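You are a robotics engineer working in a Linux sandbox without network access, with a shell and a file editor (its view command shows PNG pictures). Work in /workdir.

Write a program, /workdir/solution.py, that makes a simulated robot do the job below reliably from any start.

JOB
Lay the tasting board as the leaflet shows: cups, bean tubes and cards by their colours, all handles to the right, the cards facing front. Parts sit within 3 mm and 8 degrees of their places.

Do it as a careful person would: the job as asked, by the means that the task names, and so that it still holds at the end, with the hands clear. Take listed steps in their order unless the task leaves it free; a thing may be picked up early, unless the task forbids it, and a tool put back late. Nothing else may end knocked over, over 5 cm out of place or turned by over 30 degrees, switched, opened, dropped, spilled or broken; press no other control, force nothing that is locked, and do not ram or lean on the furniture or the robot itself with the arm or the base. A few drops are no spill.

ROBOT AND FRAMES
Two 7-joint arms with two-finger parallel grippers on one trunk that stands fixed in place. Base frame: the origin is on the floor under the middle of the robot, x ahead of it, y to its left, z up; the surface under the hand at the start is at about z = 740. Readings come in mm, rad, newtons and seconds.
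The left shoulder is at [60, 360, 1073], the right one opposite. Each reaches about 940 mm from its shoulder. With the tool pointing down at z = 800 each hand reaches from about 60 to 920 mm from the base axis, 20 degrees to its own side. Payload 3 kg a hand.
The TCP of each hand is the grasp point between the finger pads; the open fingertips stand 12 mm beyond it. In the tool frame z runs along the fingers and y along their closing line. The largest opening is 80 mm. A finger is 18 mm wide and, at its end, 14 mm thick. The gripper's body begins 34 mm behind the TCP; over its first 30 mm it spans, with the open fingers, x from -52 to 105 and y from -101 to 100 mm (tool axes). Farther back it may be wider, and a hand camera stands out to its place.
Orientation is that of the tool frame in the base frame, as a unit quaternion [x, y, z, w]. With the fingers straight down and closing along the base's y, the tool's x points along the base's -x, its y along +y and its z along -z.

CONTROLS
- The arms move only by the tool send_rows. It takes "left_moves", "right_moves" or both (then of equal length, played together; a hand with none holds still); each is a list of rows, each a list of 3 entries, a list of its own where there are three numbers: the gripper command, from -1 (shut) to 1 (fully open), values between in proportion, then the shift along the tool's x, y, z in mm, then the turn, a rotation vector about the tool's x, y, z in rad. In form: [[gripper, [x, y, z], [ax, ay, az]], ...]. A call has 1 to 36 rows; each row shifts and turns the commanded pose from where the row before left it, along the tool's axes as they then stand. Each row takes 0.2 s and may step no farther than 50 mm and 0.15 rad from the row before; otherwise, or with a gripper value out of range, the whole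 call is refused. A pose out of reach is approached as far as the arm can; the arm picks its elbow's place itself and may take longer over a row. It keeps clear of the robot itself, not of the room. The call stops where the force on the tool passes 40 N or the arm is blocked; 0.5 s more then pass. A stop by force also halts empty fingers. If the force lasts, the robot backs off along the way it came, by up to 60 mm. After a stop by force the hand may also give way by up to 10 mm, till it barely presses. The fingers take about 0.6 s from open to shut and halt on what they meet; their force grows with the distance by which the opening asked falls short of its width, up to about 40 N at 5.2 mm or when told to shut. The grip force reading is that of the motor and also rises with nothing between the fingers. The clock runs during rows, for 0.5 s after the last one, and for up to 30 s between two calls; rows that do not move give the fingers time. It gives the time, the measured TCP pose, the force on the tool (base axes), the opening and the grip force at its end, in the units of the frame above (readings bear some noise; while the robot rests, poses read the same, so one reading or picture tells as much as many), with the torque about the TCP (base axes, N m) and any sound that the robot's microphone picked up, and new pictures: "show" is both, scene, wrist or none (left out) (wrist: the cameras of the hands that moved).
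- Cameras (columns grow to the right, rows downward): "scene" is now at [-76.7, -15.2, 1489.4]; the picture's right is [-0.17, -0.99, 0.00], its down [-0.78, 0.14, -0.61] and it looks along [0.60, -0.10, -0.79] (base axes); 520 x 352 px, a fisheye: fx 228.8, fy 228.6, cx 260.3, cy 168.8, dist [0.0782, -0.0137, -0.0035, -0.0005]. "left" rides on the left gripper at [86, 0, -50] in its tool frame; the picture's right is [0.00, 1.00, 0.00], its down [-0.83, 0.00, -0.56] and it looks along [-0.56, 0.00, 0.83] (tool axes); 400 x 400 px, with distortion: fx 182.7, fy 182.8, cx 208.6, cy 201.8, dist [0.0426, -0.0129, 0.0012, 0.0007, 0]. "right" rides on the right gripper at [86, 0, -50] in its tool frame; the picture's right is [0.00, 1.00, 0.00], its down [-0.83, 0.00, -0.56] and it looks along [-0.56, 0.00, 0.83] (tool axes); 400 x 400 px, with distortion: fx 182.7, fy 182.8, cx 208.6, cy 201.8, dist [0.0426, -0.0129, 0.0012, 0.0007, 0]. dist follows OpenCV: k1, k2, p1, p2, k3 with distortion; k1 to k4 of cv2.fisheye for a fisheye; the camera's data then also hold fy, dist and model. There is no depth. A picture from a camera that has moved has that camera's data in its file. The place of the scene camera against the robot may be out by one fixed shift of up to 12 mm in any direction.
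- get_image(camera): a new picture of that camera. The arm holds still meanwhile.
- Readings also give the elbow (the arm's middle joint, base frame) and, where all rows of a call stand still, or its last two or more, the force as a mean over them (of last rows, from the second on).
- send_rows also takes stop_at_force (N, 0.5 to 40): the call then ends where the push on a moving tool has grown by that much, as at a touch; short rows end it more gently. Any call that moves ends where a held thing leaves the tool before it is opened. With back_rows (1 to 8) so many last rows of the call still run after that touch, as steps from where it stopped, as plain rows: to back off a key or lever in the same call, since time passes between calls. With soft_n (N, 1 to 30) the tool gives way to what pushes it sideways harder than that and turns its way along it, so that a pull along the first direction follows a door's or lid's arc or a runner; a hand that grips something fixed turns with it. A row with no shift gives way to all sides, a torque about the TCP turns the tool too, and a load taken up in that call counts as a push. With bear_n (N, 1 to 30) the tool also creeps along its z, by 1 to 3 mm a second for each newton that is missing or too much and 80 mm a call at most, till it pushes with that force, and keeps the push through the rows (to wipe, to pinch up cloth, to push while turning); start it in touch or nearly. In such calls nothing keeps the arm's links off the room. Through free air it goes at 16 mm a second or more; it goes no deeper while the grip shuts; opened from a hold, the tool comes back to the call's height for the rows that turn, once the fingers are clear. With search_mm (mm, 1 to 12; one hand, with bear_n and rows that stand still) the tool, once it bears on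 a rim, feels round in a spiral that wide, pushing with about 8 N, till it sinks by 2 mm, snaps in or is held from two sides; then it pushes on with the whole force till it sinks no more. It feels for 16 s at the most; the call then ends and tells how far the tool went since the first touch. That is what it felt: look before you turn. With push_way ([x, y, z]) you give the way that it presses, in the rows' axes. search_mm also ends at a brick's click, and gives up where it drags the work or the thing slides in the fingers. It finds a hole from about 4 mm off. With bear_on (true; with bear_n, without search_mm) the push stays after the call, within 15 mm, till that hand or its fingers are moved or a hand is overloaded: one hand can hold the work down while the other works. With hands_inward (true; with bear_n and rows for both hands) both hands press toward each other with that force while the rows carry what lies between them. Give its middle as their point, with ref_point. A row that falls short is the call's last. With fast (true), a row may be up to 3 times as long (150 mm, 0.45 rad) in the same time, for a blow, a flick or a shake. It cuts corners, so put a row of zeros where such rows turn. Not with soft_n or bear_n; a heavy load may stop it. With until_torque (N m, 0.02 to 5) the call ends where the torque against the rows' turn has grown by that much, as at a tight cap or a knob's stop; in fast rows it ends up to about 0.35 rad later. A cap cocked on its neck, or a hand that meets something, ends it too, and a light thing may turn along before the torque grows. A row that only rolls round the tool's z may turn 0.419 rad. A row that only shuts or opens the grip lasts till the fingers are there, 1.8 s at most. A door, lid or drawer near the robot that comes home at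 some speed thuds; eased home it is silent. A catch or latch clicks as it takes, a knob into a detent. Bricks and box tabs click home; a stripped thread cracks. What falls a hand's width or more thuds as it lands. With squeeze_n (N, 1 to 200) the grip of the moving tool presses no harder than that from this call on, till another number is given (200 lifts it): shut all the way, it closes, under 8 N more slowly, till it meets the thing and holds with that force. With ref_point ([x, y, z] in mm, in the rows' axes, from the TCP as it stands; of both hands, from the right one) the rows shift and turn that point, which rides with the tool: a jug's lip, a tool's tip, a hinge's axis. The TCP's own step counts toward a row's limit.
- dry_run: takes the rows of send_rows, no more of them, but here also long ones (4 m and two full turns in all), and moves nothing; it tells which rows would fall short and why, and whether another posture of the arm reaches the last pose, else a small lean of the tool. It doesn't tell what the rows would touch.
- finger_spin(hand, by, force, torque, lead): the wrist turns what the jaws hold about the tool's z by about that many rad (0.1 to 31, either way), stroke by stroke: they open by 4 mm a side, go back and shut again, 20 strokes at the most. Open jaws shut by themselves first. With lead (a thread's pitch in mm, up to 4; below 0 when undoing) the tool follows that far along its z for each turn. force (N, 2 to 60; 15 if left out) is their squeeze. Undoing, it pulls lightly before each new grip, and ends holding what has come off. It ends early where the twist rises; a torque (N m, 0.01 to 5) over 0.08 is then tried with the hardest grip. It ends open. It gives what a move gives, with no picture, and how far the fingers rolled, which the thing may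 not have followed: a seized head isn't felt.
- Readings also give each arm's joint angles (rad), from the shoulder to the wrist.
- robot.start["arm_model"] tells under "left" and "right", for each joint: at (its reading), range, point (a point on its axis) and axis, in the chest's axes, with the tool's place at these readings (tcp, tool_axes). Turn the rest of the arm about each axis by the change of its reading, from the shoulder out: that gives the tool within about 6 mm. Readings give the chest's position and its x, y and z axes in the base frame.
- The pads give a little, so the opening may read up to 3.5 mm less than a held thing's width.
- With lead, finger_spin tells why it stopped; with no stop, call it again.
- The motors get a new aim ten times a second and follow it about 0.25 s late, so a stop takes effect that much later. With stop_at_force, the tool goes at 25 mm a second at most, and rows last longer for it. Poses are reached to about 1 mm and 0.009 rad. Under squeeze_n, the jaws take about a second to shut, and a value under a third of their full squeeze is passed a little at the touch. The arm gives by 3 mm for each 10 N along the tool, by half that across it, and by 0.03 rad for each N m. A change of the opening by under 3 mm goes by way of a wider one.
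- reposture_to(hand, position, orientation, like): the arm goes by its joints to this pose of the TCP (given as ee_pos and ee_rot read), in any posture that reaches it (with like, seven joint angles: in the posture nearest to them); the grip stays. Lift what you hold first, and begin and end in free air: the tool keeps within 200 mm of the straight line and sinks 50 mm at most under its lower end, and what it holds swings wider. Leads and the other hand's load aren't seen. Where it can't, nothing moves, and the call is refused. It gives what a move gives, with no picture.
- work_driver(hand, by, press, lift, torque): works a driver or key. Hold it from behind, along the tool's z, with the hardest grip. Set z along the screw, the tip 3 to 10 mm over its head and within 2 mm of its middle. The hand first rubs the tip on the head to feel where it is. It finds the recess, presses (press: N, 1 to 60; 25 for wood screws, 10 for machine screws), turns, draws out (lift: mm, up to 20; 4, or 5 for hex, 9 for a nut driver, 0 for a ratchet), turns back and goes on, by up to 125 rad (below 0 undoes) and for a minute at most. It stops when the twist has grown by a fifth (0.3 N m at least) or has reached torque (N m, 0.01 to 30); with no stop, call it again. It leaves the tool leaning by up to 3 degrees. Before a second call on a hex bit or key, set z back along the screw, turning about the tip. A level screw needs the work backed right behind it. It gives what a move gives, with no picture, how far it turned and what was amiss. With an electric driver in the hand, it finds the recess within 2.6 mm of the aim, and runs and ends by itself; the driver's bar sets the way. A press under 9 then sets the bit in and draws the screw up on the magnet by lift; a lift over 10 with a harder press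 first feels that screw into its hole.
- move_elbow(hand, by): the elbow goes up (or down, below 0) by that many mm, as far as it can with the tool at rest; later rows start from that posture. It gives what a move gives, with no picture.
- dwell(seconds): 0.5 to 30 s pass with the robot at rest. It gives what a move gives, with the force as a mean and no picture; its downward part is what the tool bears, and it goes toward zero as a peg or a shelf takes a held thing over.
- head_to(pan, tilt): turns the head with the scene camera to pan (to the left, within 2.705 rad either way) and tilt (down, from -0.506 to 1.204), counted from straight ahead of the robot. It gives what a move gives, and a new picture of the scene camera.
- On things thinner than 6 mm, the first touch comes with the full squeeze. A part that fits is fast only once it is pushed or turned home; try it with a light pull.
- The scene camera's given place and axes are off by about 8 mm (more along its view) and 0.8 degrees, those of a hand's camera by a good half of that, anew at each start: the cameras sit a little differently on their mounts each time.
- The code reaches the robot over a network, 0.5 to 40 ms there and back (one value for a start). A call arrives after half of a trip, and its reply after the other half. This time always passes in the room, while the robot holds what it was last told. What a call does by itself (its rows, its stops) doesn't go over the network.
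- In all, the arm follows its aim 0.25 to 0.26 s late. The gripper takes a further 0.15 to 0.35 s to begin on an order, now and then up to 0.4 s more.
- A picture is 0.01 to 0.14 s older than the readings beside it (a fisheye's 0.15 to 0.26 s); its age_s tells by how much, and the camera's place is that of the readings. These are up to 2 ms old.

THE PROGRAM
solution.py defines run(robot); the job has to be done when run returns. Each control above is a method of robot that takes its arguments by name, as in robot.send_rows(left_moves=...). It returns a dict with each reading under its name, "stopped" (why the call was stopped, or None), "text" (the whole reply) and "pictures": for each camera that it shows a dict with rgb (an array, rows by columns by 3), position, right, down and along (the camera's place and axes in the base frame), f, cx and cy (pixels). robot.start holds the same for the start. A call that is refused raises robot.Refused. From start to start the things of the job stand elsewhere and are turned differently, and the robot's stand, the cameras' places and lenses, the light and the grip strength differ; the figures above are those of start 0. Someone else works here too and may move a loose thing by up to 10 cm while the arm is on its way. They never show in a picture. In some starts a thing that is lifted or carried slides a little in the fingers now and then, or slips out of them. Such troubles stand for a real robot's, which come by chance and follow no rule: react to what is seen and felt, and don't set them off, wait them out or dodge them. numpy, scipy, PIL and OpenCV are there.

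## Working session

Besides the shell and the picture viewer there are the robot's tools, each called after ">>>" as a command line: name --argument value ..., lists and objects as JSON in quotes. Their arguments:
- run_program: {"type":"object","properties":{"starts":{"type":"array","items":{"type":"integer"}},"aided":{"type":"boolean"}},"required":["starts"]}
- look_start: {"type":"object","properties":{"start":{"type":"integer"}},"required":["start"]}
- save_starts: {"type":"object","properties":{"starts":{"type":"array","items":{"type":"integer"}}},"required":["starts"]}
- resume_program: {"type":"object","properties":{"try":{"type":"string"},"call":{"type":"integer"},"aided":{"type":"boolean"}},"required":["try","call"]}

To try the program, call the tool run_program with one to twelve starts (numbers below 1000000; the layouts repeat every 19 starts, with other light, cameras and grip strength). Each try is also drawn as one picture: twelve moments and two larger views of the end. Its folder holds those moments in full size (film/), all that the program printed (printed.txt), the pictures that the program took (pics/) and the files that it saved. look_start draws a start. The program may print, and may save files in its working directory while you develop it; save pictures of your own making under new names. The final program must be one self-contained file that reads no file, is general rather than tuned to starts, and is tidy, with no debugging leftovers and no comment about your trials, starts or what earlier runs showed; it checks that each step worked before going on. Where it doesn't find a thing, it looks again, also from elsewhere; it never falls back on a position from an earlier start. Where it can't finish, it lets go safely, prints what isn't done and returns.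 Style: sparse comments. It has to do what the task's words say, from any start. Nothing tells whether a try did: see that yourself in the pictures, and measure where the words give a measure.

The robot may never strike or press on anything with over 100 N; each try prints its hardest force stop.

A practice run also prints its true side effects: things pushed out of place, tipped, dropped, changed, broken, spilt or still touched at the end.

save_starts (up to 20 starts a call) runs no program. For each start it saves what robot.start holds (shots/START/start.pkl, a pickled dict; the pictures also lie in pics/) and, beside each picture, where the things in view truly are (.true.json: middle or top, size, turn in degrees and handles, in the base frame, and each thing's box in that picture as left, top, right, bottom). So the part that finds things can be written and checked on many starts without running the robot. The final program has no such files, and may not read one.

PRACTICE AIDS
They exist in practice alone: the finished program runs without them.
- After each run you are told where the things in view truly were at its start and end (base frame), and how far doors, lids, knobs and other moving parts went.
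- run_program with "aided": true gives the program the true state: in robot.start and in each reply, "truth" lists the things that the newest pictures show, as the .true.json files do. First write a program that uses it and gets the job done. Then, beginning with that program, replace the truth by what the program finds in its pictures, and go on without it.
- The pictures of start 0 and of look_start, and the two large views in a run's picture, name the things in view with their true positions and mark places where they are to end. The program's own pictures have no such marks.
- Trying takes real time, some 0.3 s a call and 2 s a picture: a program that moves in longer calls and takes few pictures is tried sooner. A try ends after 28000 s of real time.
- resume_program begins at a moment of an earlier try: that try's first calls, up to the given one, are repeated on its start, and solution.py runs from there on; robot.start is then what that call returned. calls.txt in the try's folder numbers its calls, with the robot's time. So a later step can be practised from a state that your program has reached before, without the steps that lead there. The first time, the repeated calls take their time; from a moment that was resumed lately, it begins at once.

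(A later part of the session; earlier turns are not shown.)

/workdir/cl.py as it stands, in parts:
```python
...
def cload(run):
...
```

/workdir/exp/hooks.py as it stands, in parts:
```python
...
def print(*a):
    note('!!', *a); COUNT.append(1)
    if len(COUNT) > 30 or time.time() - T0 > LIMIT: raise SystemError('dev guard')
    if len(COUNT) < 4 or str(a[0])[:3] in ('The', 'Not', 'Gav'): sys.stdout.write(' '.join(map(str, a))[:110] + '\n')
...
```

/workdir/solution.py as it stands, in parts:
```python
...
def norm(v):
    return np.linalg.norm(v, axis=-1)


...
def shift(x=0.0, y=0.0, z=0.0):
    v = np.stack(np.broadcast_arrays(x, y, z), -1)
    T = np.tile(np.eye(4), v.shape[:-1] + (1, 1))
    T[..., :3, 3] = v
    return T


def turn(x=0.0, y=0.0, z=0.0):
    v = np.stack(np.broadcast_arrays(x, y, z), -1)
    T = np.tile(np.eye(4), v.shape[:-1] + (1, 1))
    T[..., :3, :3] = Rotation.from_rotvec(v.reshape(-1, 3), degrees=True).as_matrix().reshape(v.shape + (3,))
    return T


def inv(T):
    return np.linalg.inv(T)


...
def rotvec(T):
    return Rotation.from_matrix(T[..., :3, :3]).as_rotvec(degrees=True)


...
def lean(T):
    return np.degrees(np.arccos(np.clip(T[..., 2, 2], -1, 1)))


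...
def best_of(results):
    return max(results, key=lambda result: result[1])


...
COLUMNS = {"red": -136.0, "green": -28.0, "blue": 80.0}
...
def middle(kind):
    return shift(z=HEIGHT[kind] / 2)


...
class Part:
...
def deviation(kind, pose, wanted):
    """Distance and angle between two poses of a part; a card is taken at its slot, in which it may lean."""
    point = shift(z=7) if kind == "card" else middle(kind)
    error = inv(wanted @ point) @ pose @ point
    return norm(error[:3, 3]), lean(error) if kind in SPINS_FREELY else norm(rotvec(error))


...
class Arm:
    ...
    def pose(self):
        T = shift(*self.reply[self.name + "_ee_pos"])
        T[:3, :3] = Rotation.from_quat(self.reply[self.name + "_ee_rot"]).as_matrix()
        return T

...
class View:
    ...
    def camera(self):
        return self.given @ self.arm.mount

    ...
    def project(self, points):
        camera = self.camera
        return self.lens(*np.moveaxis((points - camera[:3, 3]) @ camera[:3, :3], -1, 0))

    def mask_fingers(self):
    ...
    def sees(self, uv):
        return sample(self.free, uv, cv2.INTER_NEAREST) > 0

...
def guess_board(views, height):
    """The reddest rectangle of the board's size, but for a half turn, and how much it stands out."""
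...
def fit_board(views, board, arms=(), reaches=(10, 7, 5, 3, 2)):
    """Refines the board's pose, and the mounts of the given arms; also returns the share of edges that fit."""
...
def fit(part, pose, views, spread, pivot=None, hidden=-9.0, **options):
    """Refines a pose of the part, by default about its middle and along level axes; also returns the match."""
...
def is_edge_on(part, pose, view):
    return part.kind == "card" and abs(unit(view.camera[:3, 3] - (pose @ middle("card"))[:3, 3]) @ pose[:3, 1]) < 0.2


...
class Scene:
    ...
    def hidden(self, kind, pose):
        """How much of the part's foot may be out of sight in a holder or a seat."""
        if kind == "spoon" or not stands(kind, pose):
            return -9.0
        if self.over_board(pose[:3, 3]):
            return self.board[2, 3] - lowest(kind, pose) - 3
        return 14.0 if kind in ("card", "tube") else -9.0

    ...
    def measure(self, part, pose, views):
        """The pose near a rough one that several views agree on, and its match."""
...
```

View /workdir/v/n.png

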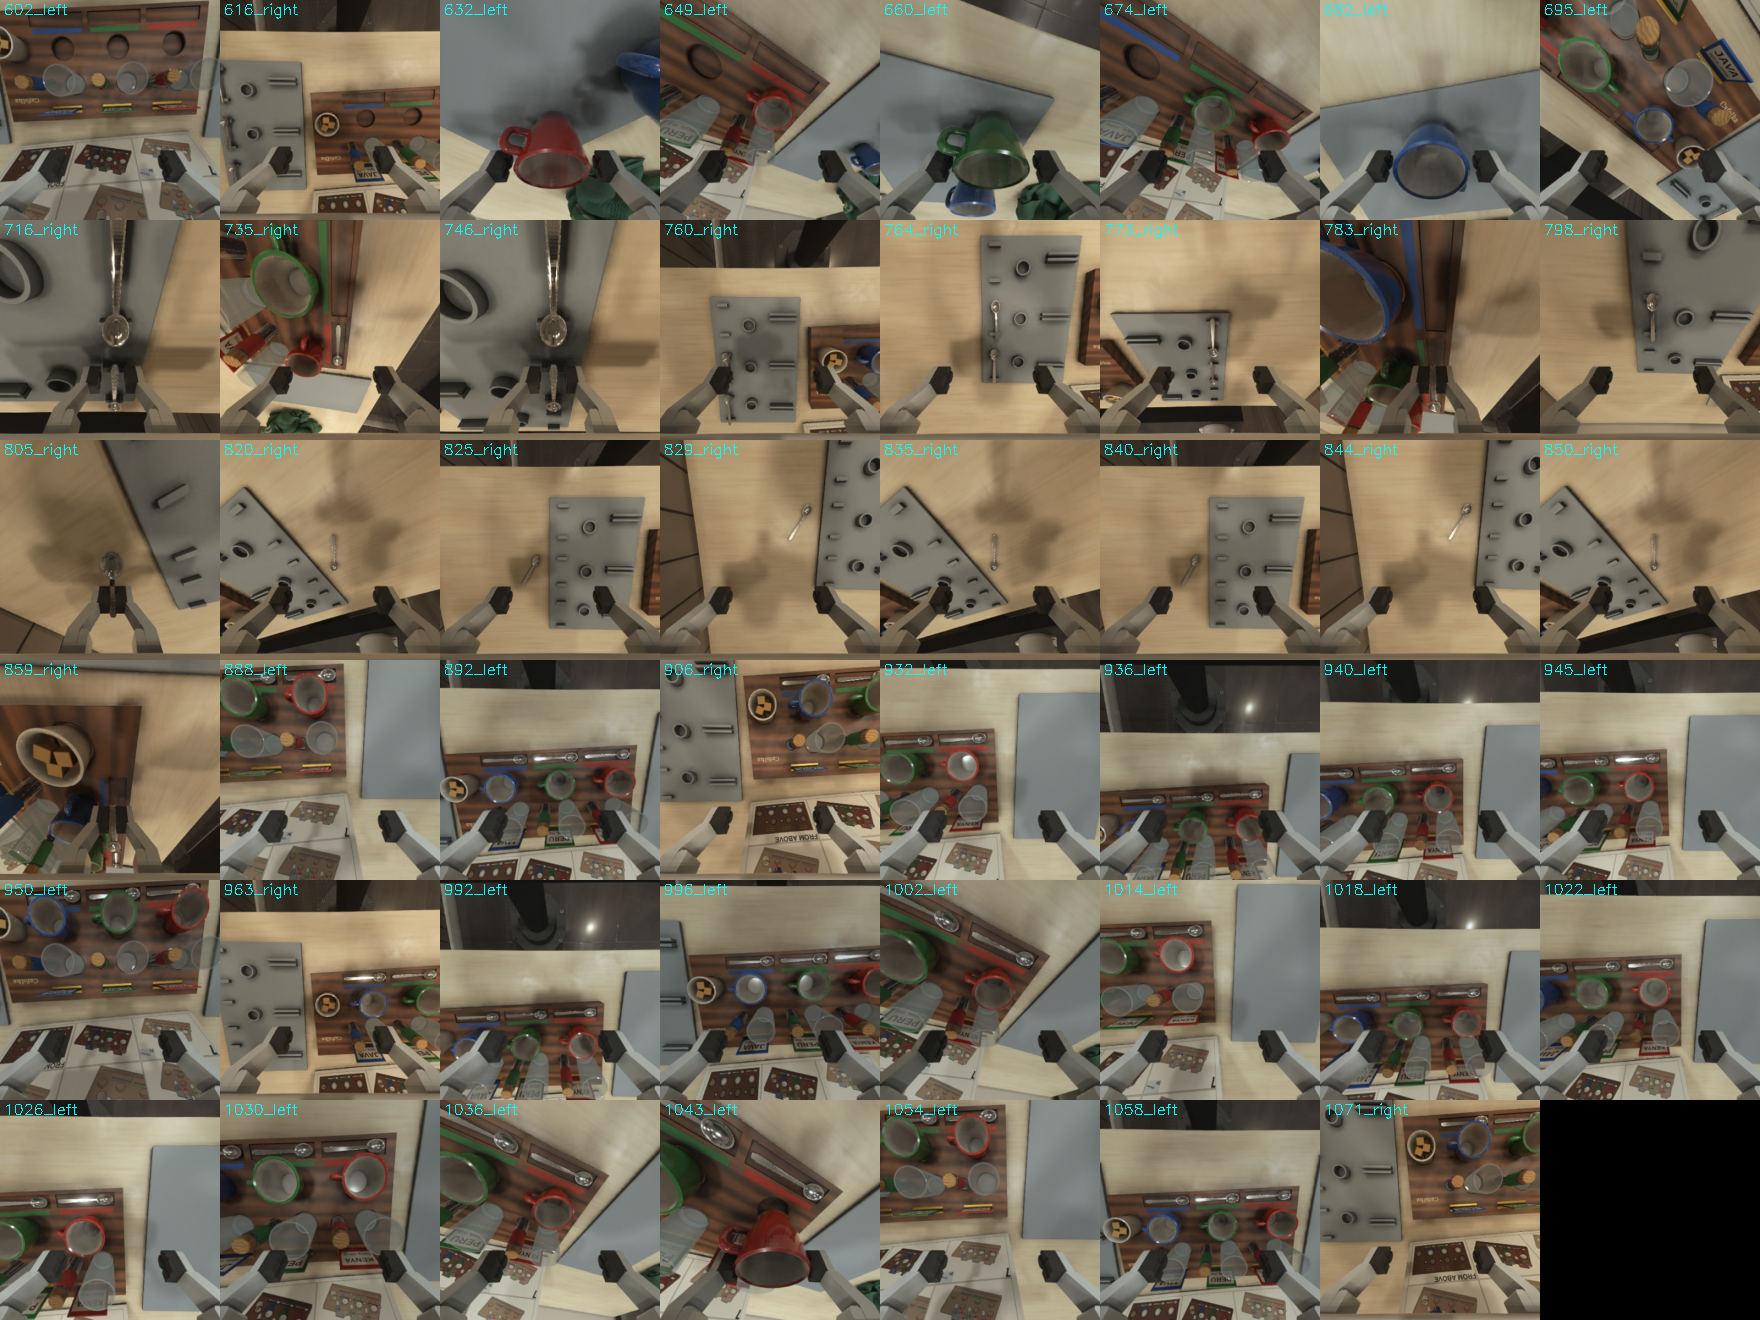

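```bash
cd /workdir && cat cl.py; grep -n "SEATED\b.*=\|UPRIGHT.*=" -A2 solution.py | head -20; grep -n "def deviation" -A22 solution.py; grep -n "def inspect" -A32 solution.py; grep -n "def fit(" -A50 solution.py; grep -n "def fit_board" -A30 solution.py; sed -n 1672,1760p solution.py
```

```text
# loads a clean run's pictures as views
from dev import *
import json
def cload(run):
    arms={n:FakeArm(n) for n in SIDE}
    for a in arms.values(): a.white=None
    A=sorted([f for f in glob.glob(f'runs/{run}/pics/*.png') if 'scene' not in f],key=lambda f:int(f.split('/')[-1].split('_')[0]))
    A={int(f.split('/')[-1].split('_')[0]):f for f in A}; A.pop(0,None)
    C=shift(*CAMERA_AT); C[:3,:3]=np.stack([[0,1,0],np.cross(CAMERA_AXIS,[0,1,0]),CAMERA_AXIS],1)
    def view(n,width=80):
        f=A[n]; j=json.load(open(f[:-4]+'.json')); j['rgb']=cv2.imread(f)[...,::-1].copy(); a=arms[f.split('_')[-1][:-4]]
        G=shift(*j['position']); G[:3,:3]=np.stack([j['right'],j['down'],j['along']],1); a.l=dict(tool=G@inv(C),width=width); return View(j,a)
    N=list(A); vs=[view(n) for n in N[1:11]]
    rough=guess_board(vs,764)[0]
    for h in (180,0):
        for a in arms.values(): a.mount=np.eye(4)
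        board,share=fit_board(vs,rough@turn(z=h),list(arms.values()))
        if share>.75: break
    for a in arms.values(): a.white=colour_cast([v for v in vs if v.arm is a],board)
    for v in vs: v.mask_fingers()
    sc=Scene(); sc.board=board
    leaflet,_=find_leaflet(vs,shift(board[0,3]+170,board[1,3],sc.table+7)@turn(z=-90))
    vs+=[view(n) for n in N[11:37]]; sc.map_table(vs,leaflet)
    return sc,arms,N,view,vs
1518:SEATED = {kind: (2.4, 6.0) for kind in ORDER} | {"card": (2.6, 7.7), "spoon": (1.9, 4.0)}
1519:UPRIGHT = (2.6, 3.5)
1520-PROBES = [(0, 0), (0, 0), (0, 1), (0, -1), (1.2, 0), (-1.2, 0), (1.2, 1.5), (-1.2, -1.5), (1.2, -1.5), (-1.2, 1.5),
1521-          (0, 2.5), (0, -2.5), (2.8, 0), (-2.8, 0)]
243:def deviation(kind, pose, wanted):
244-    """Distance and angle between two poses of a part; a card is taken at its slot, in which it may lean."""
245-    point = shift(z=7) if kind == "card" else middle(kind)
246-    error = inv(wanted @ point) @ pose @ point
247-    return norm(error[:3, 3]), lean(error) if kind in SPINS_FREELY else norm(rotvec(error))
248-
249-
250-# ---------------------------------------------------------------- arms
251-
252-SIDE = {"left": 1, "right": -1}
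253-CAMERA_AT = np.array([86.0, 0.0, -50.0])
254-CAMERA_AXIS = np.array([-0.5623, 0.0, 0.8269])
255-FULL_OPENING = 80.0
256-OUT_OF_REACH = "out of reach"
257-
258-# Palm, rear box, camera, its stalk and the wrist, as boxes in the tool frame.
259-HAND_BOXES = np.array([[[-20, -102, -112], [20, 102, -35]], [[-53, -18, -86], [-20, 18, -46]],
260-                       [[74, -16, -86], [112, 16, -48]], [[20, -6, -100], [74, 6, -68]],
261-                       [[-70, -92, -165], [48, 48, -108]], [[-65, -65, -290], [65, 65, -165]]], float)
262-
263-
264-def box_skin(lo, hi, step):
265-    points = grid(*(spaced(a, b, step) for a, b in zip(lo, hi)))
1620:    def inspect(self):
1621-        """Measures the board and what is on it anew."""
1622-        scene = self.scene
1623-        for rough in itertools.chain([scene.board], self.spot_board()):
1624-            views = self.look_over_board(rough)
1625-            guess = guess_board(views, rough[2, 3])[0]
1626-            board, share = best_of(fit_board(views, T) for T in (rough, guess, guess @ turn(z=180)))
1627-            if share > 0.55 or share > 0.35 and gap(board, guess) < 8:
1628-                scene.move_board(board)
1629-                return self.take_stock(views, scene.over_board(FLOOR_PLAN, 60))
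1630-        raise Trouble("the board was lost from sight")
1631-
1632-    def survey(self):
1633-        scene = self.scene
1634-        views = self.find_board()
1635-        behind = shift(scene.board[0, 3] + 170, scene.board[1, 3], scene.table + 7) @ turn(z=-90)
1636-        leaflet, value = find_leaflet(views, behind)
1637-        if value < 0.3:
1638-            views += self.look_round(behind[:3, 3], 420, 120)
1639-            leaflet, value = find_leaflet(views, behind)
1640-        if value < 0.3:
1641-            raise Trouble("the leaflet, which stands in the hands' way, was not found")
1642-        scene.fixtures = apply(leaflet, LEAFLET_SURFACE)
1643-        views += self.look_over_table()
1644-        scene.map_table(views, leaflet)
1645-        self.take_stock(views, scene.open, FAIR_MATCH)
1646-
1647-    def take_stock(self, views, region, least=CLEAR_MATCH):
1648-        """Measures the parts that are known in the region, and searches it for those that are missing.
1649-
1650-        A doubtful find counts only if it reaches the least match and the region shows nothing better.
1651-        """
1652-        scene = self.scene
860:def fit(part, pose, views, spread, pivot=None, hidden=-9.0, **options):
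861-    """Refines a pose of the part, by default about its middle and along level axes; also returns the match."""
862-    if pivot is None:
863-        pivot = shift(*(pose @ middle(part.kind))[:3, 3]) @ turn(z=np.degrees(np.arctan2(-pose[0, 1], pose[1, 1])))
864-    edges = edges_of(part.kind, pose)
865-    edges = edges[apply(pose, edges[:, :3])[:, 2] > lowest(part.kind, pose) + hidden]
866-    pose, value = refine(edges, part.paint, pose, views, pivot, spread, **options)
867-    return pose, value / TYPICAL_SCORE[part.kind]
868-
869-
870-def is_edge_on(part, pose, view):
871-    return part.kind == "card" and abs(unit(view.camera[:3, 3] - (pose @ middle("card"))[:3, 3]) @ pose[:3, 1]) < 0.2
872-
873-
874-def fit_load(part, held, view, downs):
875-    """The pose in the tool frame of a held part, which may have slid along one of the ways and swung between the pads."""
876-    if is_edge_on(part, view.tool @ held, view):
877-        return held
878-    pads = view.tool @ shift(z=3)
879-    pose, match = fit(part, view.tool @ held, [view], (0.7, 0.5, 0.5, 0, 1, 0), pads, levels=(1, 1, 0, 0), prior=0.02)
880-    slides = np.unique(np.outer(spaced(0, 3 if part.kind == "spoon" else 30, 1.5), downs).reshape(-1, 3).round(), axis=0)
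881-    swung = shift(*slides.T)[:, None] @ turn(y=spaced(-24, 24, 2))
882-    knocked = turn(y=spaced(-45, 45, 3))[:, None, None] @ shift(spaced(-8, 8, 2))[:, None] @ shift(*slides.T)
883-    for moves, needed in ((swung, FAINT_MATCH), (knocked, CLEAR_MATCH))[:1 + (match < FAINT_MATCH)]:
884-        tries = pads @ moves.reshape(-1, 4, 4) @ shift(z=-3) @ held
885-        best = tries[score(edges_of(part.kind, pose), part.paint, tries, [view], 2).argmax()]
886-        slid, better = fit(part, best, [view], (0.8, 0.5, 1, 0, 1.5, 0), pads, levels=(2, 1, 1, 0, 0), prior=0.015)
887-        if better > max(match + 0.15, needed):
888-            return inv(view.tool) @ slid
889-    return inv(view.tool) @ pose if match > CLEAR_MATCH else held
890-
891-
892-def best_views(views, centre, count, size=35):
893-    """The nearest views that show most of a ball round the centre."""
894-    ball = centre + size * np.r_[ring(1, 0, 8), np.eye(3)[2:], np.zeros((1, 3))]
895-    shares = [view.sees(view.project(ball)).mean() for view in views]
896-    merits = [share ** 2 / norm(view.camera[:3, 3] - centre) for view, share in zip(views, shares)]
897-    return [views[i] for i in np.argsort(merits)[::-1][:count] if shares[i] >= 0.5 and merits[i] > 1 / 1100]
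898-
899-
900-def sweep(edges, colour, attitudes, spots, views, keep):
901-    """The most promising poses, well apart, among all attitudes at all spots."""
902-    found, values = [], []
903-    tiles = np.unique(spots[:, :2] // 64, axis=0, return_inverse=True)[1].ravel()
904-    for tile in range(tiles.max(initial=-1) + 1):
905-        here = spots[tiles == tile]
906-        near = best_views(views, here.mean(0) + (0, 0, 20), 5, 50)
907-        if len(near) < 2:
908-            continue
909-        poses = (shift(*here.T)[:, None] @ attitudes).reshape(-1, 4, 4)
910-        for some, share in ((near[:2], 12), (near, 8)):
660:def fit_board(views, board, arms=(), reaches=(10, 7, 5, 3, 2)):
661-    """Refines the board's pose, and the mounts of the given arms; also returns the share of edges that fit."""
662-    for reach in reaches:
663-        matches = [match_board(view, board, reach) for view in views]
664-        mounts = [arm.mount for arm in arms]
665-
666-        def place(x):
667-            for arm, mount, change in zip(arms, mounts, x[4:].reshape(-1, 6)):
668-                arm.mount = mount @ shift(*change[:3]) @ turn(*change[3:])
669-            return board @ shift(x[0], x[1], x[3] if arms else 0) @ turn(z=x[2])
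670-
671-        def residuals(x):
672-            points = apply(place(x), BOARD_EDGES[:, :3])
673-            errors = [((view.project(points[found]) - at) * across).sum(1)
674-                      for view, (found, at, across, _) in zip(views, matches)]
675-            return np.concatenate(errors + [0.02 * x])
676-
677-        fit = least_squares(residuals, np.zeros(4 + 6 * len(arms)), loss="cauchy", f_scale=max(reach / 5, 0.5), max_nfev=25)
678-        board = place(fit.x)
679-    return board, (np.abs(fit.fun[:-len(fit.x)]) < 0.8).sum() / max(sum(m[3] for m in matches), 30)
680-
681-
682-def colour_cast(views, board):
683-    wood = apply(board, grid(spaced(-180, 180, 6), [-8, -4, 0, 60], [0]))
684-    colours = [sample(view.rgb, uv)[view.sees(uv)] for view in views for uv in [view.project(wood)]]
685-    return np.median(chroma(np.concatenate(colours)), 0) - (0.30, -0.16)
686-
687-
688-# ---------------------------------------------------------------- edge models of the parts
689-
690-# An edge shows against the background only, also on a near face, from any side, or where the cup does not hide it.
            for part, (_, pose) in zip(group, sorted(doubtful, key=lambda result: -result[0])):
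                part.pose = pose

    def review(self, centre):
        self.take_stock(self.look_round(centre, 250, 85), norm(FLOOR_PLAN[..., :2] - centre[:2]) < 190)

    def sight(self, arm, part, needed, tolerance):
        """Checks in a new picture that the part is where it is thought to be, and trims its pose."""
        view, spread = arm.look(), (3, 3, 0, 0, 0, spin_spread(part.kind, part.pose, 2))
        if is_edge_on(part, part.pose, view):
            return
        seen, match = fit(part, part.pose, [view], spread, hidden=self.scene.hidden(part.kind, part.pose), prior=0.02)
        distance, angle = deviation(part.kind, seen, part.pose)
        if match < needed or match > FAIR_MATCH and (distance > tolerance or angle > 2.5 * tolerance):
            raise Trouble(f"the {part} may not be where it should be")
        part.pose = blend(part.pose, seen, np.clip((match - 0.5) / 1.1, 0, 0.8))

    # ------------------------------------------------------------ carrying one part

    def check_grip(self, arm, grasp):
        if not max(grasp.width - 9, 0.4 * grasp.width) < arm.width() < grasp.width + 5:
            arm.load.pose, arm.load = arm.pose() @ arm.held, None
            raise EmptyHand(f"the {arm.name} hand holds nothing")

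    def take(self, part, plan):
        arm, grasp, trust = plan.arm, plan.grasp, part.trust
        self.travel(arm, shift(z=70) @ part.pose @ grasp.tool)
        arm.raise_elbow()
        self.sight(arm, part, FAIR_MATCH / trust, 3 * trust)
        tool = part.pose @ grasp.tool
        arm.opening = plan.take_opening
        arm.move(shift(z=max(part.points()[:, 2].max() - tool[2, 3] + 24, 25)) @ tool, step=25)
        arm.settle(tool)
        to_the_ground = part.kind == "spoon" or grasp.beyond == 1
        if not arm.feel_down(tool[2, 3] - (1.8 if to_the_ground else 0.6)):
            arm.settle(tool, 1.0)
        if arm.pose()[2, 3] - tool[2, 3] > max(grasp.beyond - 2, 3):
            self.planner.blocked.append(tool)
            raise Trouble(f"something is in the way at the {part}")
        self.sight(arm, part, 0.7 * FAINT_MATCH / trust ** 2, 3.5 * trust)
        arm.set_fingers(0)
        held = inv(arm.pose()) @ part.pose
        arm.load, arm.held, arm.gravity = part, shift(y=-apply(held, grasp.contact[None])[0, 1]) @ held, -tool[2, :3]
        try:
            self.check_grip(arm, grasp)
        except EmptyHand:
            self.planner.shunned[arm].append(tool)
            self.scene.doubt(part)
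            raise
        self.scene.vacate(part.kind, part.pose)
        arm.move(shift(z=22) @ arm.aim, step=8)

    def follow_seat(self, view, goal):
        """The goal on the board as this picture shows it."""
        board, share = fit_board([view], self.scene.board, reaches=(3, 2))
        seen = board @ inv(self.scene.board) @ goal
        if share < 0.2 or gap(seen, goal) > 3:
            raise SeatMissed(f"the board may not be where the {view.arm.name} hand expects it")
        return blend(goal, seen, 0.7) if share > 0.45 else goal

    def put(self, plan, goal):
        """Takes the load to the goal and lowers it there, trying again nearby while it catches on a rim."""
        arm, part, scene = plan.arm, plan.arm.load, self.scene
        is_seat = scene.over_board(goal[:3, 3]) and lean(goal) < 30
        depth = max(scene.hidden(part.kind, goal) + 3, 0)
        self.travel(arm, goal @ inv(arm.held))
        for count, probe in enumerate(PROBES):
            self.check_grip(arm, plan.grasp)
            if count % 4 < 2:
                view = arm.look()
                arm.held = fit_load(part, arm.held, view, unit(np.linspace(arm.gravity, -view.tool[2, :3], 3)))
                if is_seat and not count:
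                    goal = self.follow_seat(view, goal)
            tool = shift(*turn(z=heading(goal))[:2, :2] @ probe) @ goal @ inv(arm.held)
            arm.move(shift(z=max(arm.aim[2, 3] - tool[2, 3], depth + 8)) @ tool, step=8)
            why = arm.feel_down(tool[2, 3] + depth + 3.5, force=8, step=5)
            if not why:
                arm.settle(tool, 0.4)
                why = arm.feel_down(tool[2, 3] - 3, force=5, step=2)
            self.check_grip(arm, plan.grasp)
            if arm.pose()[2, 3] - tool[2, 3] < max(depth - 8, 4 if depth > 5 else 9):
                if part.kind == "spoon":
                    arm.follow([shift(z=0.8) @ arm.aim])
                    arm.settle(tool, 0.3)
                return goal
            arm.move(shift(z=12) @ arm.aim, step=8)
            if why == OUT_OF_REACH:
                raise Trouble(f"the {arm.name} arm does not reach down with the {part}")
        raise SeatMissed(f"the {part} does not go down")
```

```bash
cd /workdir && export OMP_NUM_THREADS=1 && grep -n "^class Part" -A22 solution.py | head -40; grep -n "def seat" -A8 solution.py; grep -n "self.places *=" -A2 solution.py; cat > meas.py <<'E'
from cl import *
import sys
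for run in sys.argv[1:]:
    sc,arms,N,view,vs=cload(run)
    V=[view(n) for n in N[-6:]]
    for v in V: v.mask_fingers()
    b,share=fit_board(V,sc.board)
    if share<.5:
        g=guess_board(V,764)[0]; b,share=best_of(fit_board(V,T) for T in (g,g@turn(z=180)))
    sc.board=b; out=[]
    for kind,col in (('dish','blue'),('card','red'),('card','green'),('card','blue')):
        seat=sc.seat(kind,col); p=Part(kind,col if kind=='card' else None,pose=seat)
        if kind=='card': pose,m=fit(p,seat,V,(2,.7,.3,3,0,1.5),seat@shift(z=7),hidden=sc.hidden(kind,seat))
        else: pose,m=fit(p,seat,V,(3,3,1,0,0,0),hidden=sc.hidden(kind,seat))
        e=inv(seat@middle(kind))@pose@middle(kind)
        out.append(f"{kind[0]}{col[0]} {np.round(e[:3,3],1)} {norm(e[:2,3]):.1f} lean {lean(e):.0f} m{m:.1f}")
    print(run[-3:],f"{share:.2f}",' | '.join(out),flush=True)
E
(python meas.py $(ls runs | grep 053_) > /tmp/a 2>&1 & python meas.py $(ls runs | grep 054_) > /tmp/b 2>&1; wait); cat /tmp/a /tmp/b
python - <<'E'
import numpy as np
COL=(-136,-28,80); SE=[('card',0,82),('tube',28,30),('glass',-22,30),('cup',3.5,-38),('spoon',0,-87)]
n,b,*P=[np.array(p.split(),float) for p in "136,591 111 -92,679 244 -92,627 217,623 159,560 245 -93,506 143 -92,672 134 -92,622 109,629 268,554 138 -93,511 251 -92,670 27 -93,617 2,619 52,550 30 -92,502 35 -93".split(',')]
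for dy in (0,-.3,-.5):
    a=np.radians(b[2]+dy); R=np.array([[np.cos(a),np.sin(a)],[-np.sin(a),np.cos(a)]]); E=[]
    for i,p in enumerate(P):
        k,x,y=SE[i%5]; q=R@(p[:2]-b[:2]); E.append(min(([q[0]-c-x,q[1]-y] for c in COL),key=lambda e:np.hypot(*e)))
    E=np.array(E); print(dy,'mean of others',np.delete(E,5,0).mean(0).round(2),'rms',np.delete(E,5,0).std(0).round(2),'green',E[5].round(2))
E
```

```text
222:class Part:
223-    kind: str
224-    colour: str = None
225-    pose: np.ndarray = None         # None while it is not known where the part is
226-    last_seen: np.ndarray = None    # the room that a lost part filled, which the hands keep out of
227-    trust: float = 1.0              # grows each time that several views confirm a pose that a single one put in doubt
228-
229-    def __str__(self):
230-        return f"{self.colour} {self.kind}" if self.colour else self.kind
231-
232-    @property
233-    def paint(self):
234-        return "pale" if self.kind == "spoon" else self.colour
235-
236-    def points(self):
237-        return apply(self.pose, SURFACE[self.kind])
238-
239-    def centre(self):
240-        return (self.pose @ middle(self.kind))[:3, 3]
241-
242-
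243-def deviation(kind, pose, wanted):
244-    """Distance and angle between two poses of a part; a card is taken at its slot, in which it may lean."""
1021:    def seat(self, kind, column):
1022-        x, y, z = SEATS[kind]
1023-        return self.board @ shift(COLUMNS[column] + x, y, z)
1024-
1025-    def known(self, without=None):
1026-        return [part for part in self.parts if part.pose is not None and part is not without]
1027-
1028-    def obstacles(self, without=None):
1029-        lost = [part.last_seen for part in self.parts if part.pose is None and part.last_seen is not None]
1544:        self.places = [Place(kind, column) for kind in ORDER for column in (["blue"] if kind == "dish" else COLUMNS)]
1545-        self.arms = [Arm(robot, name) for name in SIDE]
1546-        self.scene = Scene()
130 0.75 db [-0.4 -0.2  0.3] 0.4 lean 0 m1.7 | cr [-0.6  0.3 -0.1] 0.6 lean 0 m1.0 | cg [-0.1  0.2 -0.1] 0.3 lean 1 m0.9 | cb [ 0.4 -0.4 -0.1] 0.5 lean 0 m1.0
131 0.75 db [-0.2 -0.6  0.3] 0.6 lean 0 m1.4 | cr [-0.2  0.7 -0.2] 0.7 lean 0 m0.8 | cg [-0.3  0.5 -0.1] 0.6 lean 0 m0.8 | cb [-0.  -0.4 -0. ] 0.4 lean 0 m0.9
132 0.73 db [-0.6 -0.   0.6] 0.6 lean 0 m1.7 | cr [-0.3 -0.4  0.1] 0.5 lean 0 m0.9 | cg [0.2 0.2 0.2] 0.3 lean 0 m0.8 | cb [ 0.6 -0.2 -0.1] 0.7 lean 0 m0.9
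133 0.75 db [-0.1 -0.4  1.1] 0.4 lean 0 m1.8 | cr [-1.   2.5  0.1] 2.7 lean 4 m1.1 | cg [ 0.1 -0.1 -0. ] 0.1 lean 0 m0.8 | cb [-0.8 -0.3 -0. ] 0.8 lean 0 m0.9
134 0.70 db [-0.   0.3  0.4] 0.3 lean 0 m1.6 | cr [-0.4 -0.   0.1] 0.4 lean 0 m0.7 | cg [-1.1  0.2 -0. ] 1.2 lean 1 m0.7 | cb [-0.3 -0.2 -0.1] 0.3 lean 0 m0.8
135 0.76 db [-0.4 -0.5  0.5] 0.6 lean 0 m1.7 | cr [-0.8  0.5  0. ] 1.0 lean 0 m0.9 | cg [ 0.  -0.3 -0.1] 0.3 lean 0 m0.7 | cb [ 0.2 -0.3 -0. ] 0.4 lean 0 m0.8
136 0.78 db [-0.4 -0.5  0.7] 0.6 lean 0 m1.7 | cr [-0.4  0.   0.1] 0.4 lean 0 m1.0 | cg [ 1.5 -2.7 -0.1] 3.1 lean 6 m0.6 | cb [0.6 0.1 0.1] 0.7 lean 1 m0.9
137 0.71 db [0.  0.2 0.5] 0.2 lean 0 m1.7 | cr [-0.  -0.2 -0.1] 0.2 lean 1 m0.9 | cg [ 0.1 -0.3 -0.2] 0.3 lean 0 m0.7 | cb [-0.3 -0.1 -0.1] 0.3 lean 1 m0.7
138 0.74 db [-0.8  0.1  1. ] 0.8 lean 0 m1.8 | cr [-0.3 -0.3  0. ] 0.4 lean 0 m0.8 | cg [ 0.2 -0.2 -0.2] 0.3 lean 0 m0.7 | cb [-0.1 -0.2 -0. ] 0.2 lean 0 m0.6
139 0.75 db [-0.6 -0.3  1.2] 0.7 lean 0 m1.9 | cr [-0.8 -0.   0.1] 0.8 lean 0 m1.0 | cg [ 0.6 -0.2 -0. ] 0.6 lean 0 m0.8 | cb [-0.7 -0.1  0.1] 0.7 lean 0 m1.0
146 0.77 db [ 0.  -0.3  1.5] 0.3 lean 0 m1.9 | cr [0.8 0.1 0.2] 0.8 lean 0 m1.0 | cg [-0.6  0.2  0.2] 0.6 lean 0 m0.8 | cb [-0.9  0.2  0. ] 0.9 lean 0 m0.8
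148 0.74 db [ 0.2 -0.2  0.4] 0.3 lean 0 m1.8 | cr [ 0.3 -0.5  0. ] 0.6 lean 0 m1.1 | cg [ 0.2 -0.5 -0.1] 0.5 lean 0 m1.1 | cb [-0.1 -0.1  0. ] 0.1 lean 0 m1.2
0 mean of others [-0.15  0.94] rms [0.82 0.98] green [ 2.19 -1.85]
-0.3 mean of others [-0.14  0.81] rms [0.6  0.61] green [ 1.77 -1.99]
-0.5 mean of others [-0.14  0.72] rms [0.51 0.48] green [ 1.49 -2.08]
```

```bash
cd /workdir && export OMP_NUM_THREADS=1 && cat > lean.py <<'E'
from cl import *
import sys
run,col=sys.argv[1:3]
sc,arms,N,view,vs=cload(run)
seat=sc.seat('card',col); p=Part('card',col,pose=seat); c=(seat@middle('card'))[:3,3]
ims=[]
for n in N[37:]:
    v=view(n); v.mask_fingers(); d=v.camera[:3,3]-c
    if not v.sees(v.project(c[None]+[0,0,15]))[0] or norm(d)>380: continue
    best=max((fit(p,seat@shift(z=3)@turn(x=a)@shift(z=-3),[v],(2,.5,.3,2,0,1),seat@shift(z=7),hidden=sc.hidden('card',seat)) for a in (-6,0,6)),key=lambda r:r[1])
    e=inv(seat@middle('card'))@best[0]@middle('card')
    if best[1]>.45: print(n,v.arm.name[0],'cam',np.round(d@seat[:3,:3]),np.round(e[:2,3],1),np.round(rotvec(e),1)[[0,2]],f"m{best[1]:.2f}")
E
(python lean.py 054_start136 green > /tmp/a 2>&1 & python lean.py 053_start133 red > /tmp/b 2>&1; wait); cat /tmp/a; echo; cat /tmp/b; sed -n 1652,1672p solution.py; grep -n "def measure" -A42 solution.py; grep -n '"card"' solution.py
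```

```text
216 r cam [  2. -86. 147.] [ 0.5 -1.5] [3.  0.3] m1.39
228 l cam [-76.  -9. 208.] [ 1.2 -1.6] [3.5 0.6] m0.57
230 l cam [ -54. -100.  209.] [ 1.2 -1.5] [ 3.  -0.1] m1.01
232 l cam [ 68. -92. 207.] [ 1.1 -1.2] [3.  0.3] m0.97
236 l cam [  4. -36. 209.] [ 1.  -1.2] [2.5 0.3] m0.58
259 r cam [108. -99.  93.] [ 0.2 -0.8] [2.9 0.5] m1.34
268 r cam [105. -99. 125.] [ 0.3 -1. ] [3.1 0.1] m1.39
282 r cam [   3. -105.  111.] [ 0.9 -1.3] [ 3.2 -0.1] m1.44
294 r cam [   5. -102.  127.] [ 0.8 -1.4] [3.3 0.2] m1.52
316 r cam [  72. -129.  154.] [ 0.7 -1.3] [ 3.1 -0.1] m1.05
379 l cam [-194. -116.  150.] [ 0.9 -1.7] [3.4 0.8] m0.73
394 l cam [ -84. -115.  122.] [ 1.8 -1.2] [2.8 0.4] m0.71
403 l cam [ -85. -115.  150.] [ 1.5 -1.3] [3.2 0.3] m1.02
418 l cam [  24. -112.  123.] [ 1.3 -0.9] [3.  0.7] m0.91
429 l cam [  22. -114.  154.] [ 0.9 -1. ] [3.1 0.2] m1.17
602 r cam [ 123. -176.  119.] [ 1.1 -2.2] [ 4.9 -0.7] m0.77
643 l cam [-139.  -34.  213.] [ 0.5 -2.6] [7.5 1.6] m0.48
647 l cam [   7. -186.  215.] [ 1.2 -2.5] [ 5.7 -0.6] m0.73

168 r cam [ -1. -84. 149.] [-1.1  1.6] [-3.2  0.1] m1.19
183 l cam [-58. -99. 218.] [-0.9  2. ] [-3.8 -0.2] m0.96
185 l cam [  62. -102.  217.] [-0.6  1.6] [-3.3  0.1] m1.03
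187 l cam [-14. -37. 217.] [-1.   1.8] [-3.6 -0.6] m0.71
189 l cam [  2. -40. 216.] [-0.4  1.7] [-3.3  0. ] m0.71
212 r cam [107. -83. 117.] [-1.2  1.6] [-3.1  0.4] m1.28
224 r cam [107. -84. 151.] [-1.5  1.8] [-3.7  0.2] m1.21
274 r cam [  85. -111.  152.] [-1.   1.9] [-3.6 -0. ] m1.21
328 r cam [ 265. -133.  153.] [-2.2  1.9] [-3.9  0.2] m0.91
353 l cam [ -85. -123.  128.] [-1.1  1.9] [-3.   0.4] m0.51
366 l cam [ -86. -120.  160.] [-1.   1.8] [-3.2  0.1] m1.11
369 l cam [-117. -316.  146.] [-0.9  0.8] [-2.   0.5] m0.52
376 l cam [  20. -119.  132.] [-1.3  1.7] [-2.9 -0.8] m0.98
387 l cam [  20. -119.  162.] [-1.1  1.6] [-2.8 -0.1] m1.19
390 l cam [-197.  -63.  155.] [-1.1  1.5] [-3.2 -0.2] m0.81
466 l cam [ -80. -197.  119.] [-1.9  1.1] [-2.   0.8] m0.47
490 l cam [ 151. -197.  150.] [-1.6  2.2] [-4.9 -0.3] m0.79
561 r cam [ 115. -175.  119.] [-1.5  2.7] [-4.6  0.5] m0.69
638 l cam [-31. -36. 226.] [-1.   2.7] [-5.5 -0.6] m0.67
640 l cam [ -31. -189.  224.] [-0.8  2.3] [-4.1  0.1] m1.04
654 r cam [146. -48. 214.] [-1.5  2.3] [-6.   0.7] m0.64
        scene = self.scene
        for part in scene.known():
            if scene.is_phantom(part.kind, part.pose) or scene.floats(part):
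                part.last_seen, part.pose = part.points(), None
            elif region[cells(part.centre())] and len(best_views(views, part.centre(), 3)) == 3:
                pose, match = scene.measure(part, part.pose, views)
                distance, _ = deviation(part.kind, pose, part.pose)
                needed = np.interp(distance, (3, 3.1, 12), (FAINT_MATCH, FAIR_MATCH, CLEAR_MATCH))
                part.last_seen, part.pose = part.points(), pose if match > needed else None
        missing = [part for part in scene.parts if part.pose is None]
        for _, group in itertools.groupby(missing, str):
            group, doubtful = list(group), []
            for pose, match in scene.search(group[0], views, region, len(group))[:len(group) + 3]:
                if group and match < CLEAR_MATCH:
                    closer = self.look_round((pose @ middle(group[0].kind))[:3, 3], 190, 55)
                    pose, match = scene.measure(group[0], pose, closer)
                if group and match >= CLEAR_MATCH:
                    group.pop().pose = pose
                elif match > least:
                    doubtful.append((match, pose))
            for part, (_, pose) in zip(group, sorted(doubtful, key=lambda result: -result[0])):
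1099:    def measure(self, part, pose, views):
1100-        """The pose near a rough one that several views agree on, and its match."""
1101-        kind, hidden = part.kind, self.hidden(part.kind, pose)
1102-        views = best_views(views, (pose @ middle(kind))[:3, 3], 6)
1103-        if len(views) < 3:
1104-            return pose, 0.0
1105-        spin = spin_spread(kind, levelled(kind, pose), 6)
1106-        is_steady = kind == "spoon" or stands(kind, levelled(kind, pose))
1107-        play = 3 * (kind == "card" and is_steady)
1108-        pose, match = fit(part, pose, views, (3, 3, 2, play, 0, spin), hidden=hidden, levels=(2, 1, 1, 1, 0), count=100)
1109-        if match < 0.6 * FAINT_MATCH:
1110-            return pose, match
1111-        variants = look_alikes(kind, pose)
1112-        values = score(edges_of(kind, pose), part.paint, variants, views, 0 if kind in ("spoon", "glass") else 1)
1113-        if kind == "card":
1114-            values += [0.4 * label_on_top(views, part.colour, T) ** 3 + 0.02 * (T * pose)[:3, :3].sum() for T in variants]
1115-        pose = variants[values.argmax()]
1116-        if kind == "cup":
1117-            variants = pose @ turn(z=np.arange(0, 360, 4))
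1118-            pose = variants[score(FINE[kind][FINE[kind][:, 12] == HANDLE], part.paint, variants, views, 1).argmax()]
1119-
1120-        def rated(start, spread, pivot=None, **options):
1121-            found, value = fit(part, start, views, spread, pivot, hidden, **options)
1122-            return found, value * telltale(kind, found, views)
1123-
1124-        sides = (pose, pose @ TURNED_OVER)[:1 + (kind == "spoon")]
1125-        rest, match = best_of(rated(T, (1.2 + rise / 3,) * 2 + (0, play, 0, spin / 2), levels=(2, 1, 1, 0, 0, 0), count=100)
1126-                              for side in sides for T, rise in self.rests(kind, side))
1127-        spread = (3, 3, 3, 0 if kind == "spoon" else 8, 8, 0 if kind in SPINS_FREELY else 4)
1128-        is_vessel = is_steady and kind in ("glass", "dish", "cup")
1129-        pivot = shift(z=HEIGHT[kind]) if is_vessel else middle(kind)
1130-        propped, better = best_of(rated(side, spread, side @ pivot, levels=(2, 2, 1, 1, 1, 0, 0, 0)) for side in sides)
1131-        if is_vessel and all(np.less(deviation(kind, propped, rest), (4.5, 8))):
1132-            return rest, match
1133-        margin = 0.25 if (is_steady or kind == "card") and is_face_down(kind, propped) == is_face_down(kind, rest) else 0.1
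1134-        if better > match + margin and lowest(kind, propped) > self.supports(kind, propped).min() - 2:
1135-            return propped, better
1136-        return rest, match
1137-
1138-    def spots(self, part, views, region, turned):
1139-        """Points on the ground where the pictures hint at such a part."""
1140-        region = region & self.open
1141-        for other in self.known():
136:ORDER = ("card", "tube", "glass", "dish", "cup", "spoon")
137:COLOURED = ("card", "tube", "cup")
141:SEATS = {"card": (0, 82, -14), "tube": (28, 30, -18), "glass": (-22, 30, -10),
143:HEIGHT = {"card": 62, "tube": 86, "glass": 72, "dish": 42, "cup": 52, "spoon": 5.5}
158:    if kind == "card":
169:HOLDERS = {"card": grid(spaced(-31, 31, 6), [-8, 0, 8], [10]), "tube": np.r_[ring(15, 18, 16), ring(15, 9, 16)],
188:    if kind == "card":
197:LEANING_CARD = [resting("card", turn(x=26) @ turn(z=spin) @ T) for spin in range(0, 360, 90) for T in FALLEN["card"]]
198:ON_OTHER_EDGES = [resting("card", turn(y=angle)) for angle in (-90, 90, 180)]
203:    return abs(pose[2, 1]) < 0.5 if kind == "card" else lean(pose) < 30
213:    ups = np.array([T[2, :3] for T in [np.eye(4)] + FALLEN[kind] + ON_OTHER_EDGES * (kind == "card")])
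245:    point = shift(z=7) if kind == "card" else middle(kind)
742:    if kind == "card":
778:TYPICAL_SCORE = {"card": 0.6, "tube": 0.52, "glass": 0.38, "dish": 0.28, "cup": 0.64, "spoon": 0.25}
871:    return part.kind == "card" and abs(unit(view.camera[:3, 3] - (pose @ middle("card"))[:3, 3]) @ pose[:3, 1]) < 0.2
939:    step = 12 if has_fallen else {"card": 15, "cup": 60}.get(kind, 360)
940:    poses = FALLEN[kind] + LEANING_CARD * (kind == "card") if has_fallen else [np.eye(4)]
953:    if kind == "card":
1037:            if kind == "card":
1082:        return 14.0 if kind in ("card", "tube") else -9.0
1107:        play = 3 * (kind == "card" and is_steady)
1113:        if kind == "card":
1133:        margin = 0.25 if (is_steady or kind == "card") and is_face_down(kind, propped) == is_face_down(kind, rest) else 0.1
1167:            edges = edges[edges[:, 2] > (14 if part.kind in ("card", "tube") and not has_fallen else -9)]
1202:PRESS_POINTS = {"spoon": ((2, 0, 2.7), (28, 0, 2.7)), "card": ((0, 0, 31), (0, 0, 15), (0, 0, 47))}
1225:    if kind == "card":
1355:        if kind == "card":
1413:        if part.kind == "card" and lean(part.pose) < 45:
1432:        return min(groups, key=lambda group: sum({"card": 99, "tube": 2}.get(other.kind, 1) for other in group), default=[])
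1518:SEATED = {kind: (2.4, 6.0) for kind in ORDER} | {"card": (2.6, 7.7), "spoon": (1.9, 4.0)}
1910:        if part.kind == "card" and place.tries > 1:
1920:        if not any(place.tries for place in self.places if place.kind != "card"):
```

```bash
cd /workdir && export OMP_NUM_THREADS=1 && cat > lean2.py <<'E'
from cl import *
import sys
for run in sys.argv[1:]:
    sc,arms,N,view,vs=cload(run)
    M=[n for n in N[37:] if n<420]; V={n:view(n) for n in M}
    i=0
    while i+3<len(M):
        G=[V[n] for n in M[i:i+4]]
        z=[g.camera[2,3] for g in G]
        if M[i+3]-M[i]<14 and min(z)>960 and np.ptp(z)<15 and len({g.arm.name for g in G})==1:
            for g in G: g.mask_fingers()
            out=[]
            for col in COLUMNS:
                seat=sc.seat('card',col); p=Part('card',col,pose=seat); r=[]
                for k in range(3):
                    pose,m=sc.measure(p,seat@shift(.2*k-.2,.2*k-.2),G)
                    if m>.55: r.append("%.1f/%.1f(l%.1f)"%(*deviation('card',pose,seat),lean(pose)))
                if r: out.append(f"{col} {' '.join(r)} m{m:.1f}")
            print(run[-3:],M[i],' | '.join(out),flush=True); i+=4
        else: i+=1
E
(timeout 200 python lean2.py 054_start136 053_start131 053_start132 > /tmp/a 2>&1 & timeout 200 python lean2.py 053_start133 053_start134 > /tmp/b 2>&1; wait); cat /tmp/a /tmp/b; sed -n 1030,1045p solution.py; sed -n 1522,1541p solution.py; sed -n 1225,1236p solution.py
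```

```text
136 228 red 0.7/0.5(l0.3) 0.7/0.5(l0.3) 0.7/0.5(l0.3) m0.8 | green 1.2/3.1(l3.1) 1.2/3.1(l3.1) 1.2/3.2(l3.2) m1.1
131 207 red 0.3/5.8(l5.7) 0.3/5.7(l5.7) 0.3/5.7(l5.7) m0.9
131 317 red 0.2/0.3(l0.2) 0.1/0.3(l0.2) 0.1/0.3(l0.2) m0.8 | green 1.2/1.0(l0.9) 1.2/0.9(l0.9) 1.2/1.0(l0.9) m0.7
132 378 
133 181 red 0.9/3.5(l3.4) 0.9/3.5(l3.5) 0.9/3.5(l3.4) m1.0
134 184 red 0.9/4.3(l4.3) 2.9/1.8(l1.8) 2.9/1.7(l1.7) m0.9
134 290 red 0.9/5.0(l5.0) 0.9/5.0(l5.0) 1.0/5.0(l5.0) m0.9 | green 0.4/0.7(l0.6) 0.4/0.6(l0.6) 0.4/0.6(l0.6) m1.0
134 325 red 0.2/0.7(l0.6) 0.3/0.7(l0.6) 0.2/0.7(l0.6) m0.9 | green 0.5/0.6(l0.5) 0.5/0.6(l0.6) 0.5/0.7(l0.6) m1.0
        return np.concatenate([self.fixtures] + self.holders + lost + [part.points() for part in self.known(without)])

    def vacate(self, kind, pose):
        rest = REST_THICK if kind == "spoon" else MAT_THICK
        is_on_tray = not self.over_board(pose[:3, 3]) and abs(pose[2, 3] - self.table - rest) < 3
        if kind in HOLDERS and lean(pose) < 15 and is_on_tray:
            self.holders.append(apply(pose, HOLDERS[kind]))
            if kind == "card":
                self.slots.append(shift(*pose[:3, 3]) @ turn(z=heading(pose)))

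    def is_phantom(self, kind, pose):
        return sum(other.kind == kind and gap(other.pose, pose) < 12 for other in self.missed) > 2

    def floats(self, part):
        return lowest(part.kind, part.pose) > self.supports(part.kind, part.pose).max() + 20



@dataclass
class Place:
    kind: str
    column: str
    tries: int = 0
    searches: int = 0

    def takes(self, part):
        return part.kind == self.kind and part.colour in (None, self.column)

    def has_hope(self):
        return self.tries < 18 and self.searches <= len(SEARCHES)

    def rank(self):
        """Within a step of the leaflet, a place that gives trouble waits for the others."""
        return ORDER.index(self.kind), self.tries // 4


    if kind == "card":
        for roll, yaw, side in itertools.product(range(0, 360, 90), (90, 270), (-1, 1)):
            rolled, width = middle(kind) @ turn(y=roll) @ inv(middle(kind)), 62.0 if roll % 180 else 60.0
            for pitch in (0, 15, 30, 35, 40, 45, 50, 55, 60)[side > 0:]:
                add((0, 0, 56), yaw, side * pitch, 9, width, bool(roll) + (side * pitch < -35), rolled)
            for z, pitch, beyond in ((37, 90, 1), (30, 90, 1), (34, 60, 4), (34, 75, 4)):
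                add((0, 0, z), yaw, side * pitch, beyond, width, 1.0 + (roll == 0) / 2 + (pitch < 90), rolled)
        for yaw, pitch in itertools.product((0, 180), (-30, -15, 0, 15, 30)):
            add((0, 0, 52), yaw, pitch, 9, 2.0, 3.0)
    elif kind == "spoon":
        for yaw, side in itertools.product((0, 180), (np.eye(4), TURNED_OVER)):
            for x in (-8, 4, 16, 26, 32, 37):
```

```bash
cd /workdir && export OMP_NUM_THREADS=1 && cat > lean3.py <<'E'
from cl import *
import sys
for run in sys.argv[1:]:
    sc,arms,N,view,vs=cload(run); out=[]
    M=[n for n in N[37:] if n<400]; V={n:view(n) for n in M}
    for v in V.values(): v.mask_fingers()
    for col in COLUMNS:
        seat=sc.seat('card',col); p=Part('card',col,pose=seat); c=(seat@middle('card'))[:3,3]
        for n,v in V.items():
            d=(v.tool[:3,3]-c)@seat[:3,:3]
            if norm(d[:2])<16 and 85<d[2]<105:
                seen,m=fit(p,seat,[v],(3,3,0,0,0,2),hidden=14.,prior=.02)
                if m>.45: out.append("%s%d %.1f/%.1f m%.1f%s"%(col[0],n,*deviation('card',seen,seat),m,' EDGE'*int(is_edge_on(p,seat,v))))
    print(run[-3:],' | '.join(out),flush=True)
E
(timeout 200 python lean3.py $(ls runs | grep 053_) > /tmp/a 2>&1 & timeout 200 python lean3.py $(ls runs | grep 054_) > /tmp/b 2>&1; wait); cat /tmp/a /tmp/b; grep -n "_MATCH.*=" solution.py | head -3
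```

```text
130 r182 0.1/0.0 m1.2 | g216 0.5/0.1 m1.5 | b242 1.2/0.2 m1.5
131 r194 4.1/0.3 m1.1 | r293 3.9/0.2 m0.8 | r314 0.2/0.0 m1.0 | g253 0.9/0.1 m1.4 | b280 0.8/0.2 m1.5
132 r194 1.6/0.0 m1.2 | g229 0.6/0.6 m1.4 | b255 0.3/0.8 m1.4
133 r168 3.0/0.3 m1.0 | g224 0.5/0.2 m1.4 | b249 1.1/0.1 m1.5
134 r171 4.1/0.0 m1.2 | r264 4.3/0.1 m0.8 | r287 4.5/0.1 m0.9 | r301 4.5/0.0 m0.8 | r322 0.6/0.1 m1.0 | g226 0.1/0.2 m1.5 | b251 0.9/0.2 m1.5
135 r204 0.7/0.1 m1.1 | g233 1.0/0.4 m1.4 | b257 0.8/0.1 m1.4
136 r179 0.9/0.4 m1.2 | g216 2.7/0.3 m1.2 | b268 0.9/0.3 m1.4
137 r171 0.7/0.2 m1.2 | g200 0.8/0.2 m1.4 | b241 0.7/0.1 m1.5
138 r221 1.4/0.0 m1.1 | g245 1.1/0.0 m1.4 | b273 1.0/0.2 m1.4
139 r167 0.7/0.1 m1.3 | g193 1.0/0.5 m1.4 | b219 0.7/0.4 m1.4
146 r167 1.0/0.4 m1.2 | g196 0.7/0.1 m1.4 | b240 0.9/0.0 m1.3
148 r202 1.0/0.1 m1.3 | g236 0.7/0.1 m1.3 | b259 0.8/0.1 m1.3
779:CLEAR_MATCH, FAIR_MATCH, FAINT_MATCH = 0.8, 0.58, 0.38    # as shares of the typical score
1177:            if sum(match > CLEAR_MATCH for _, match in found) >= wanted:
```

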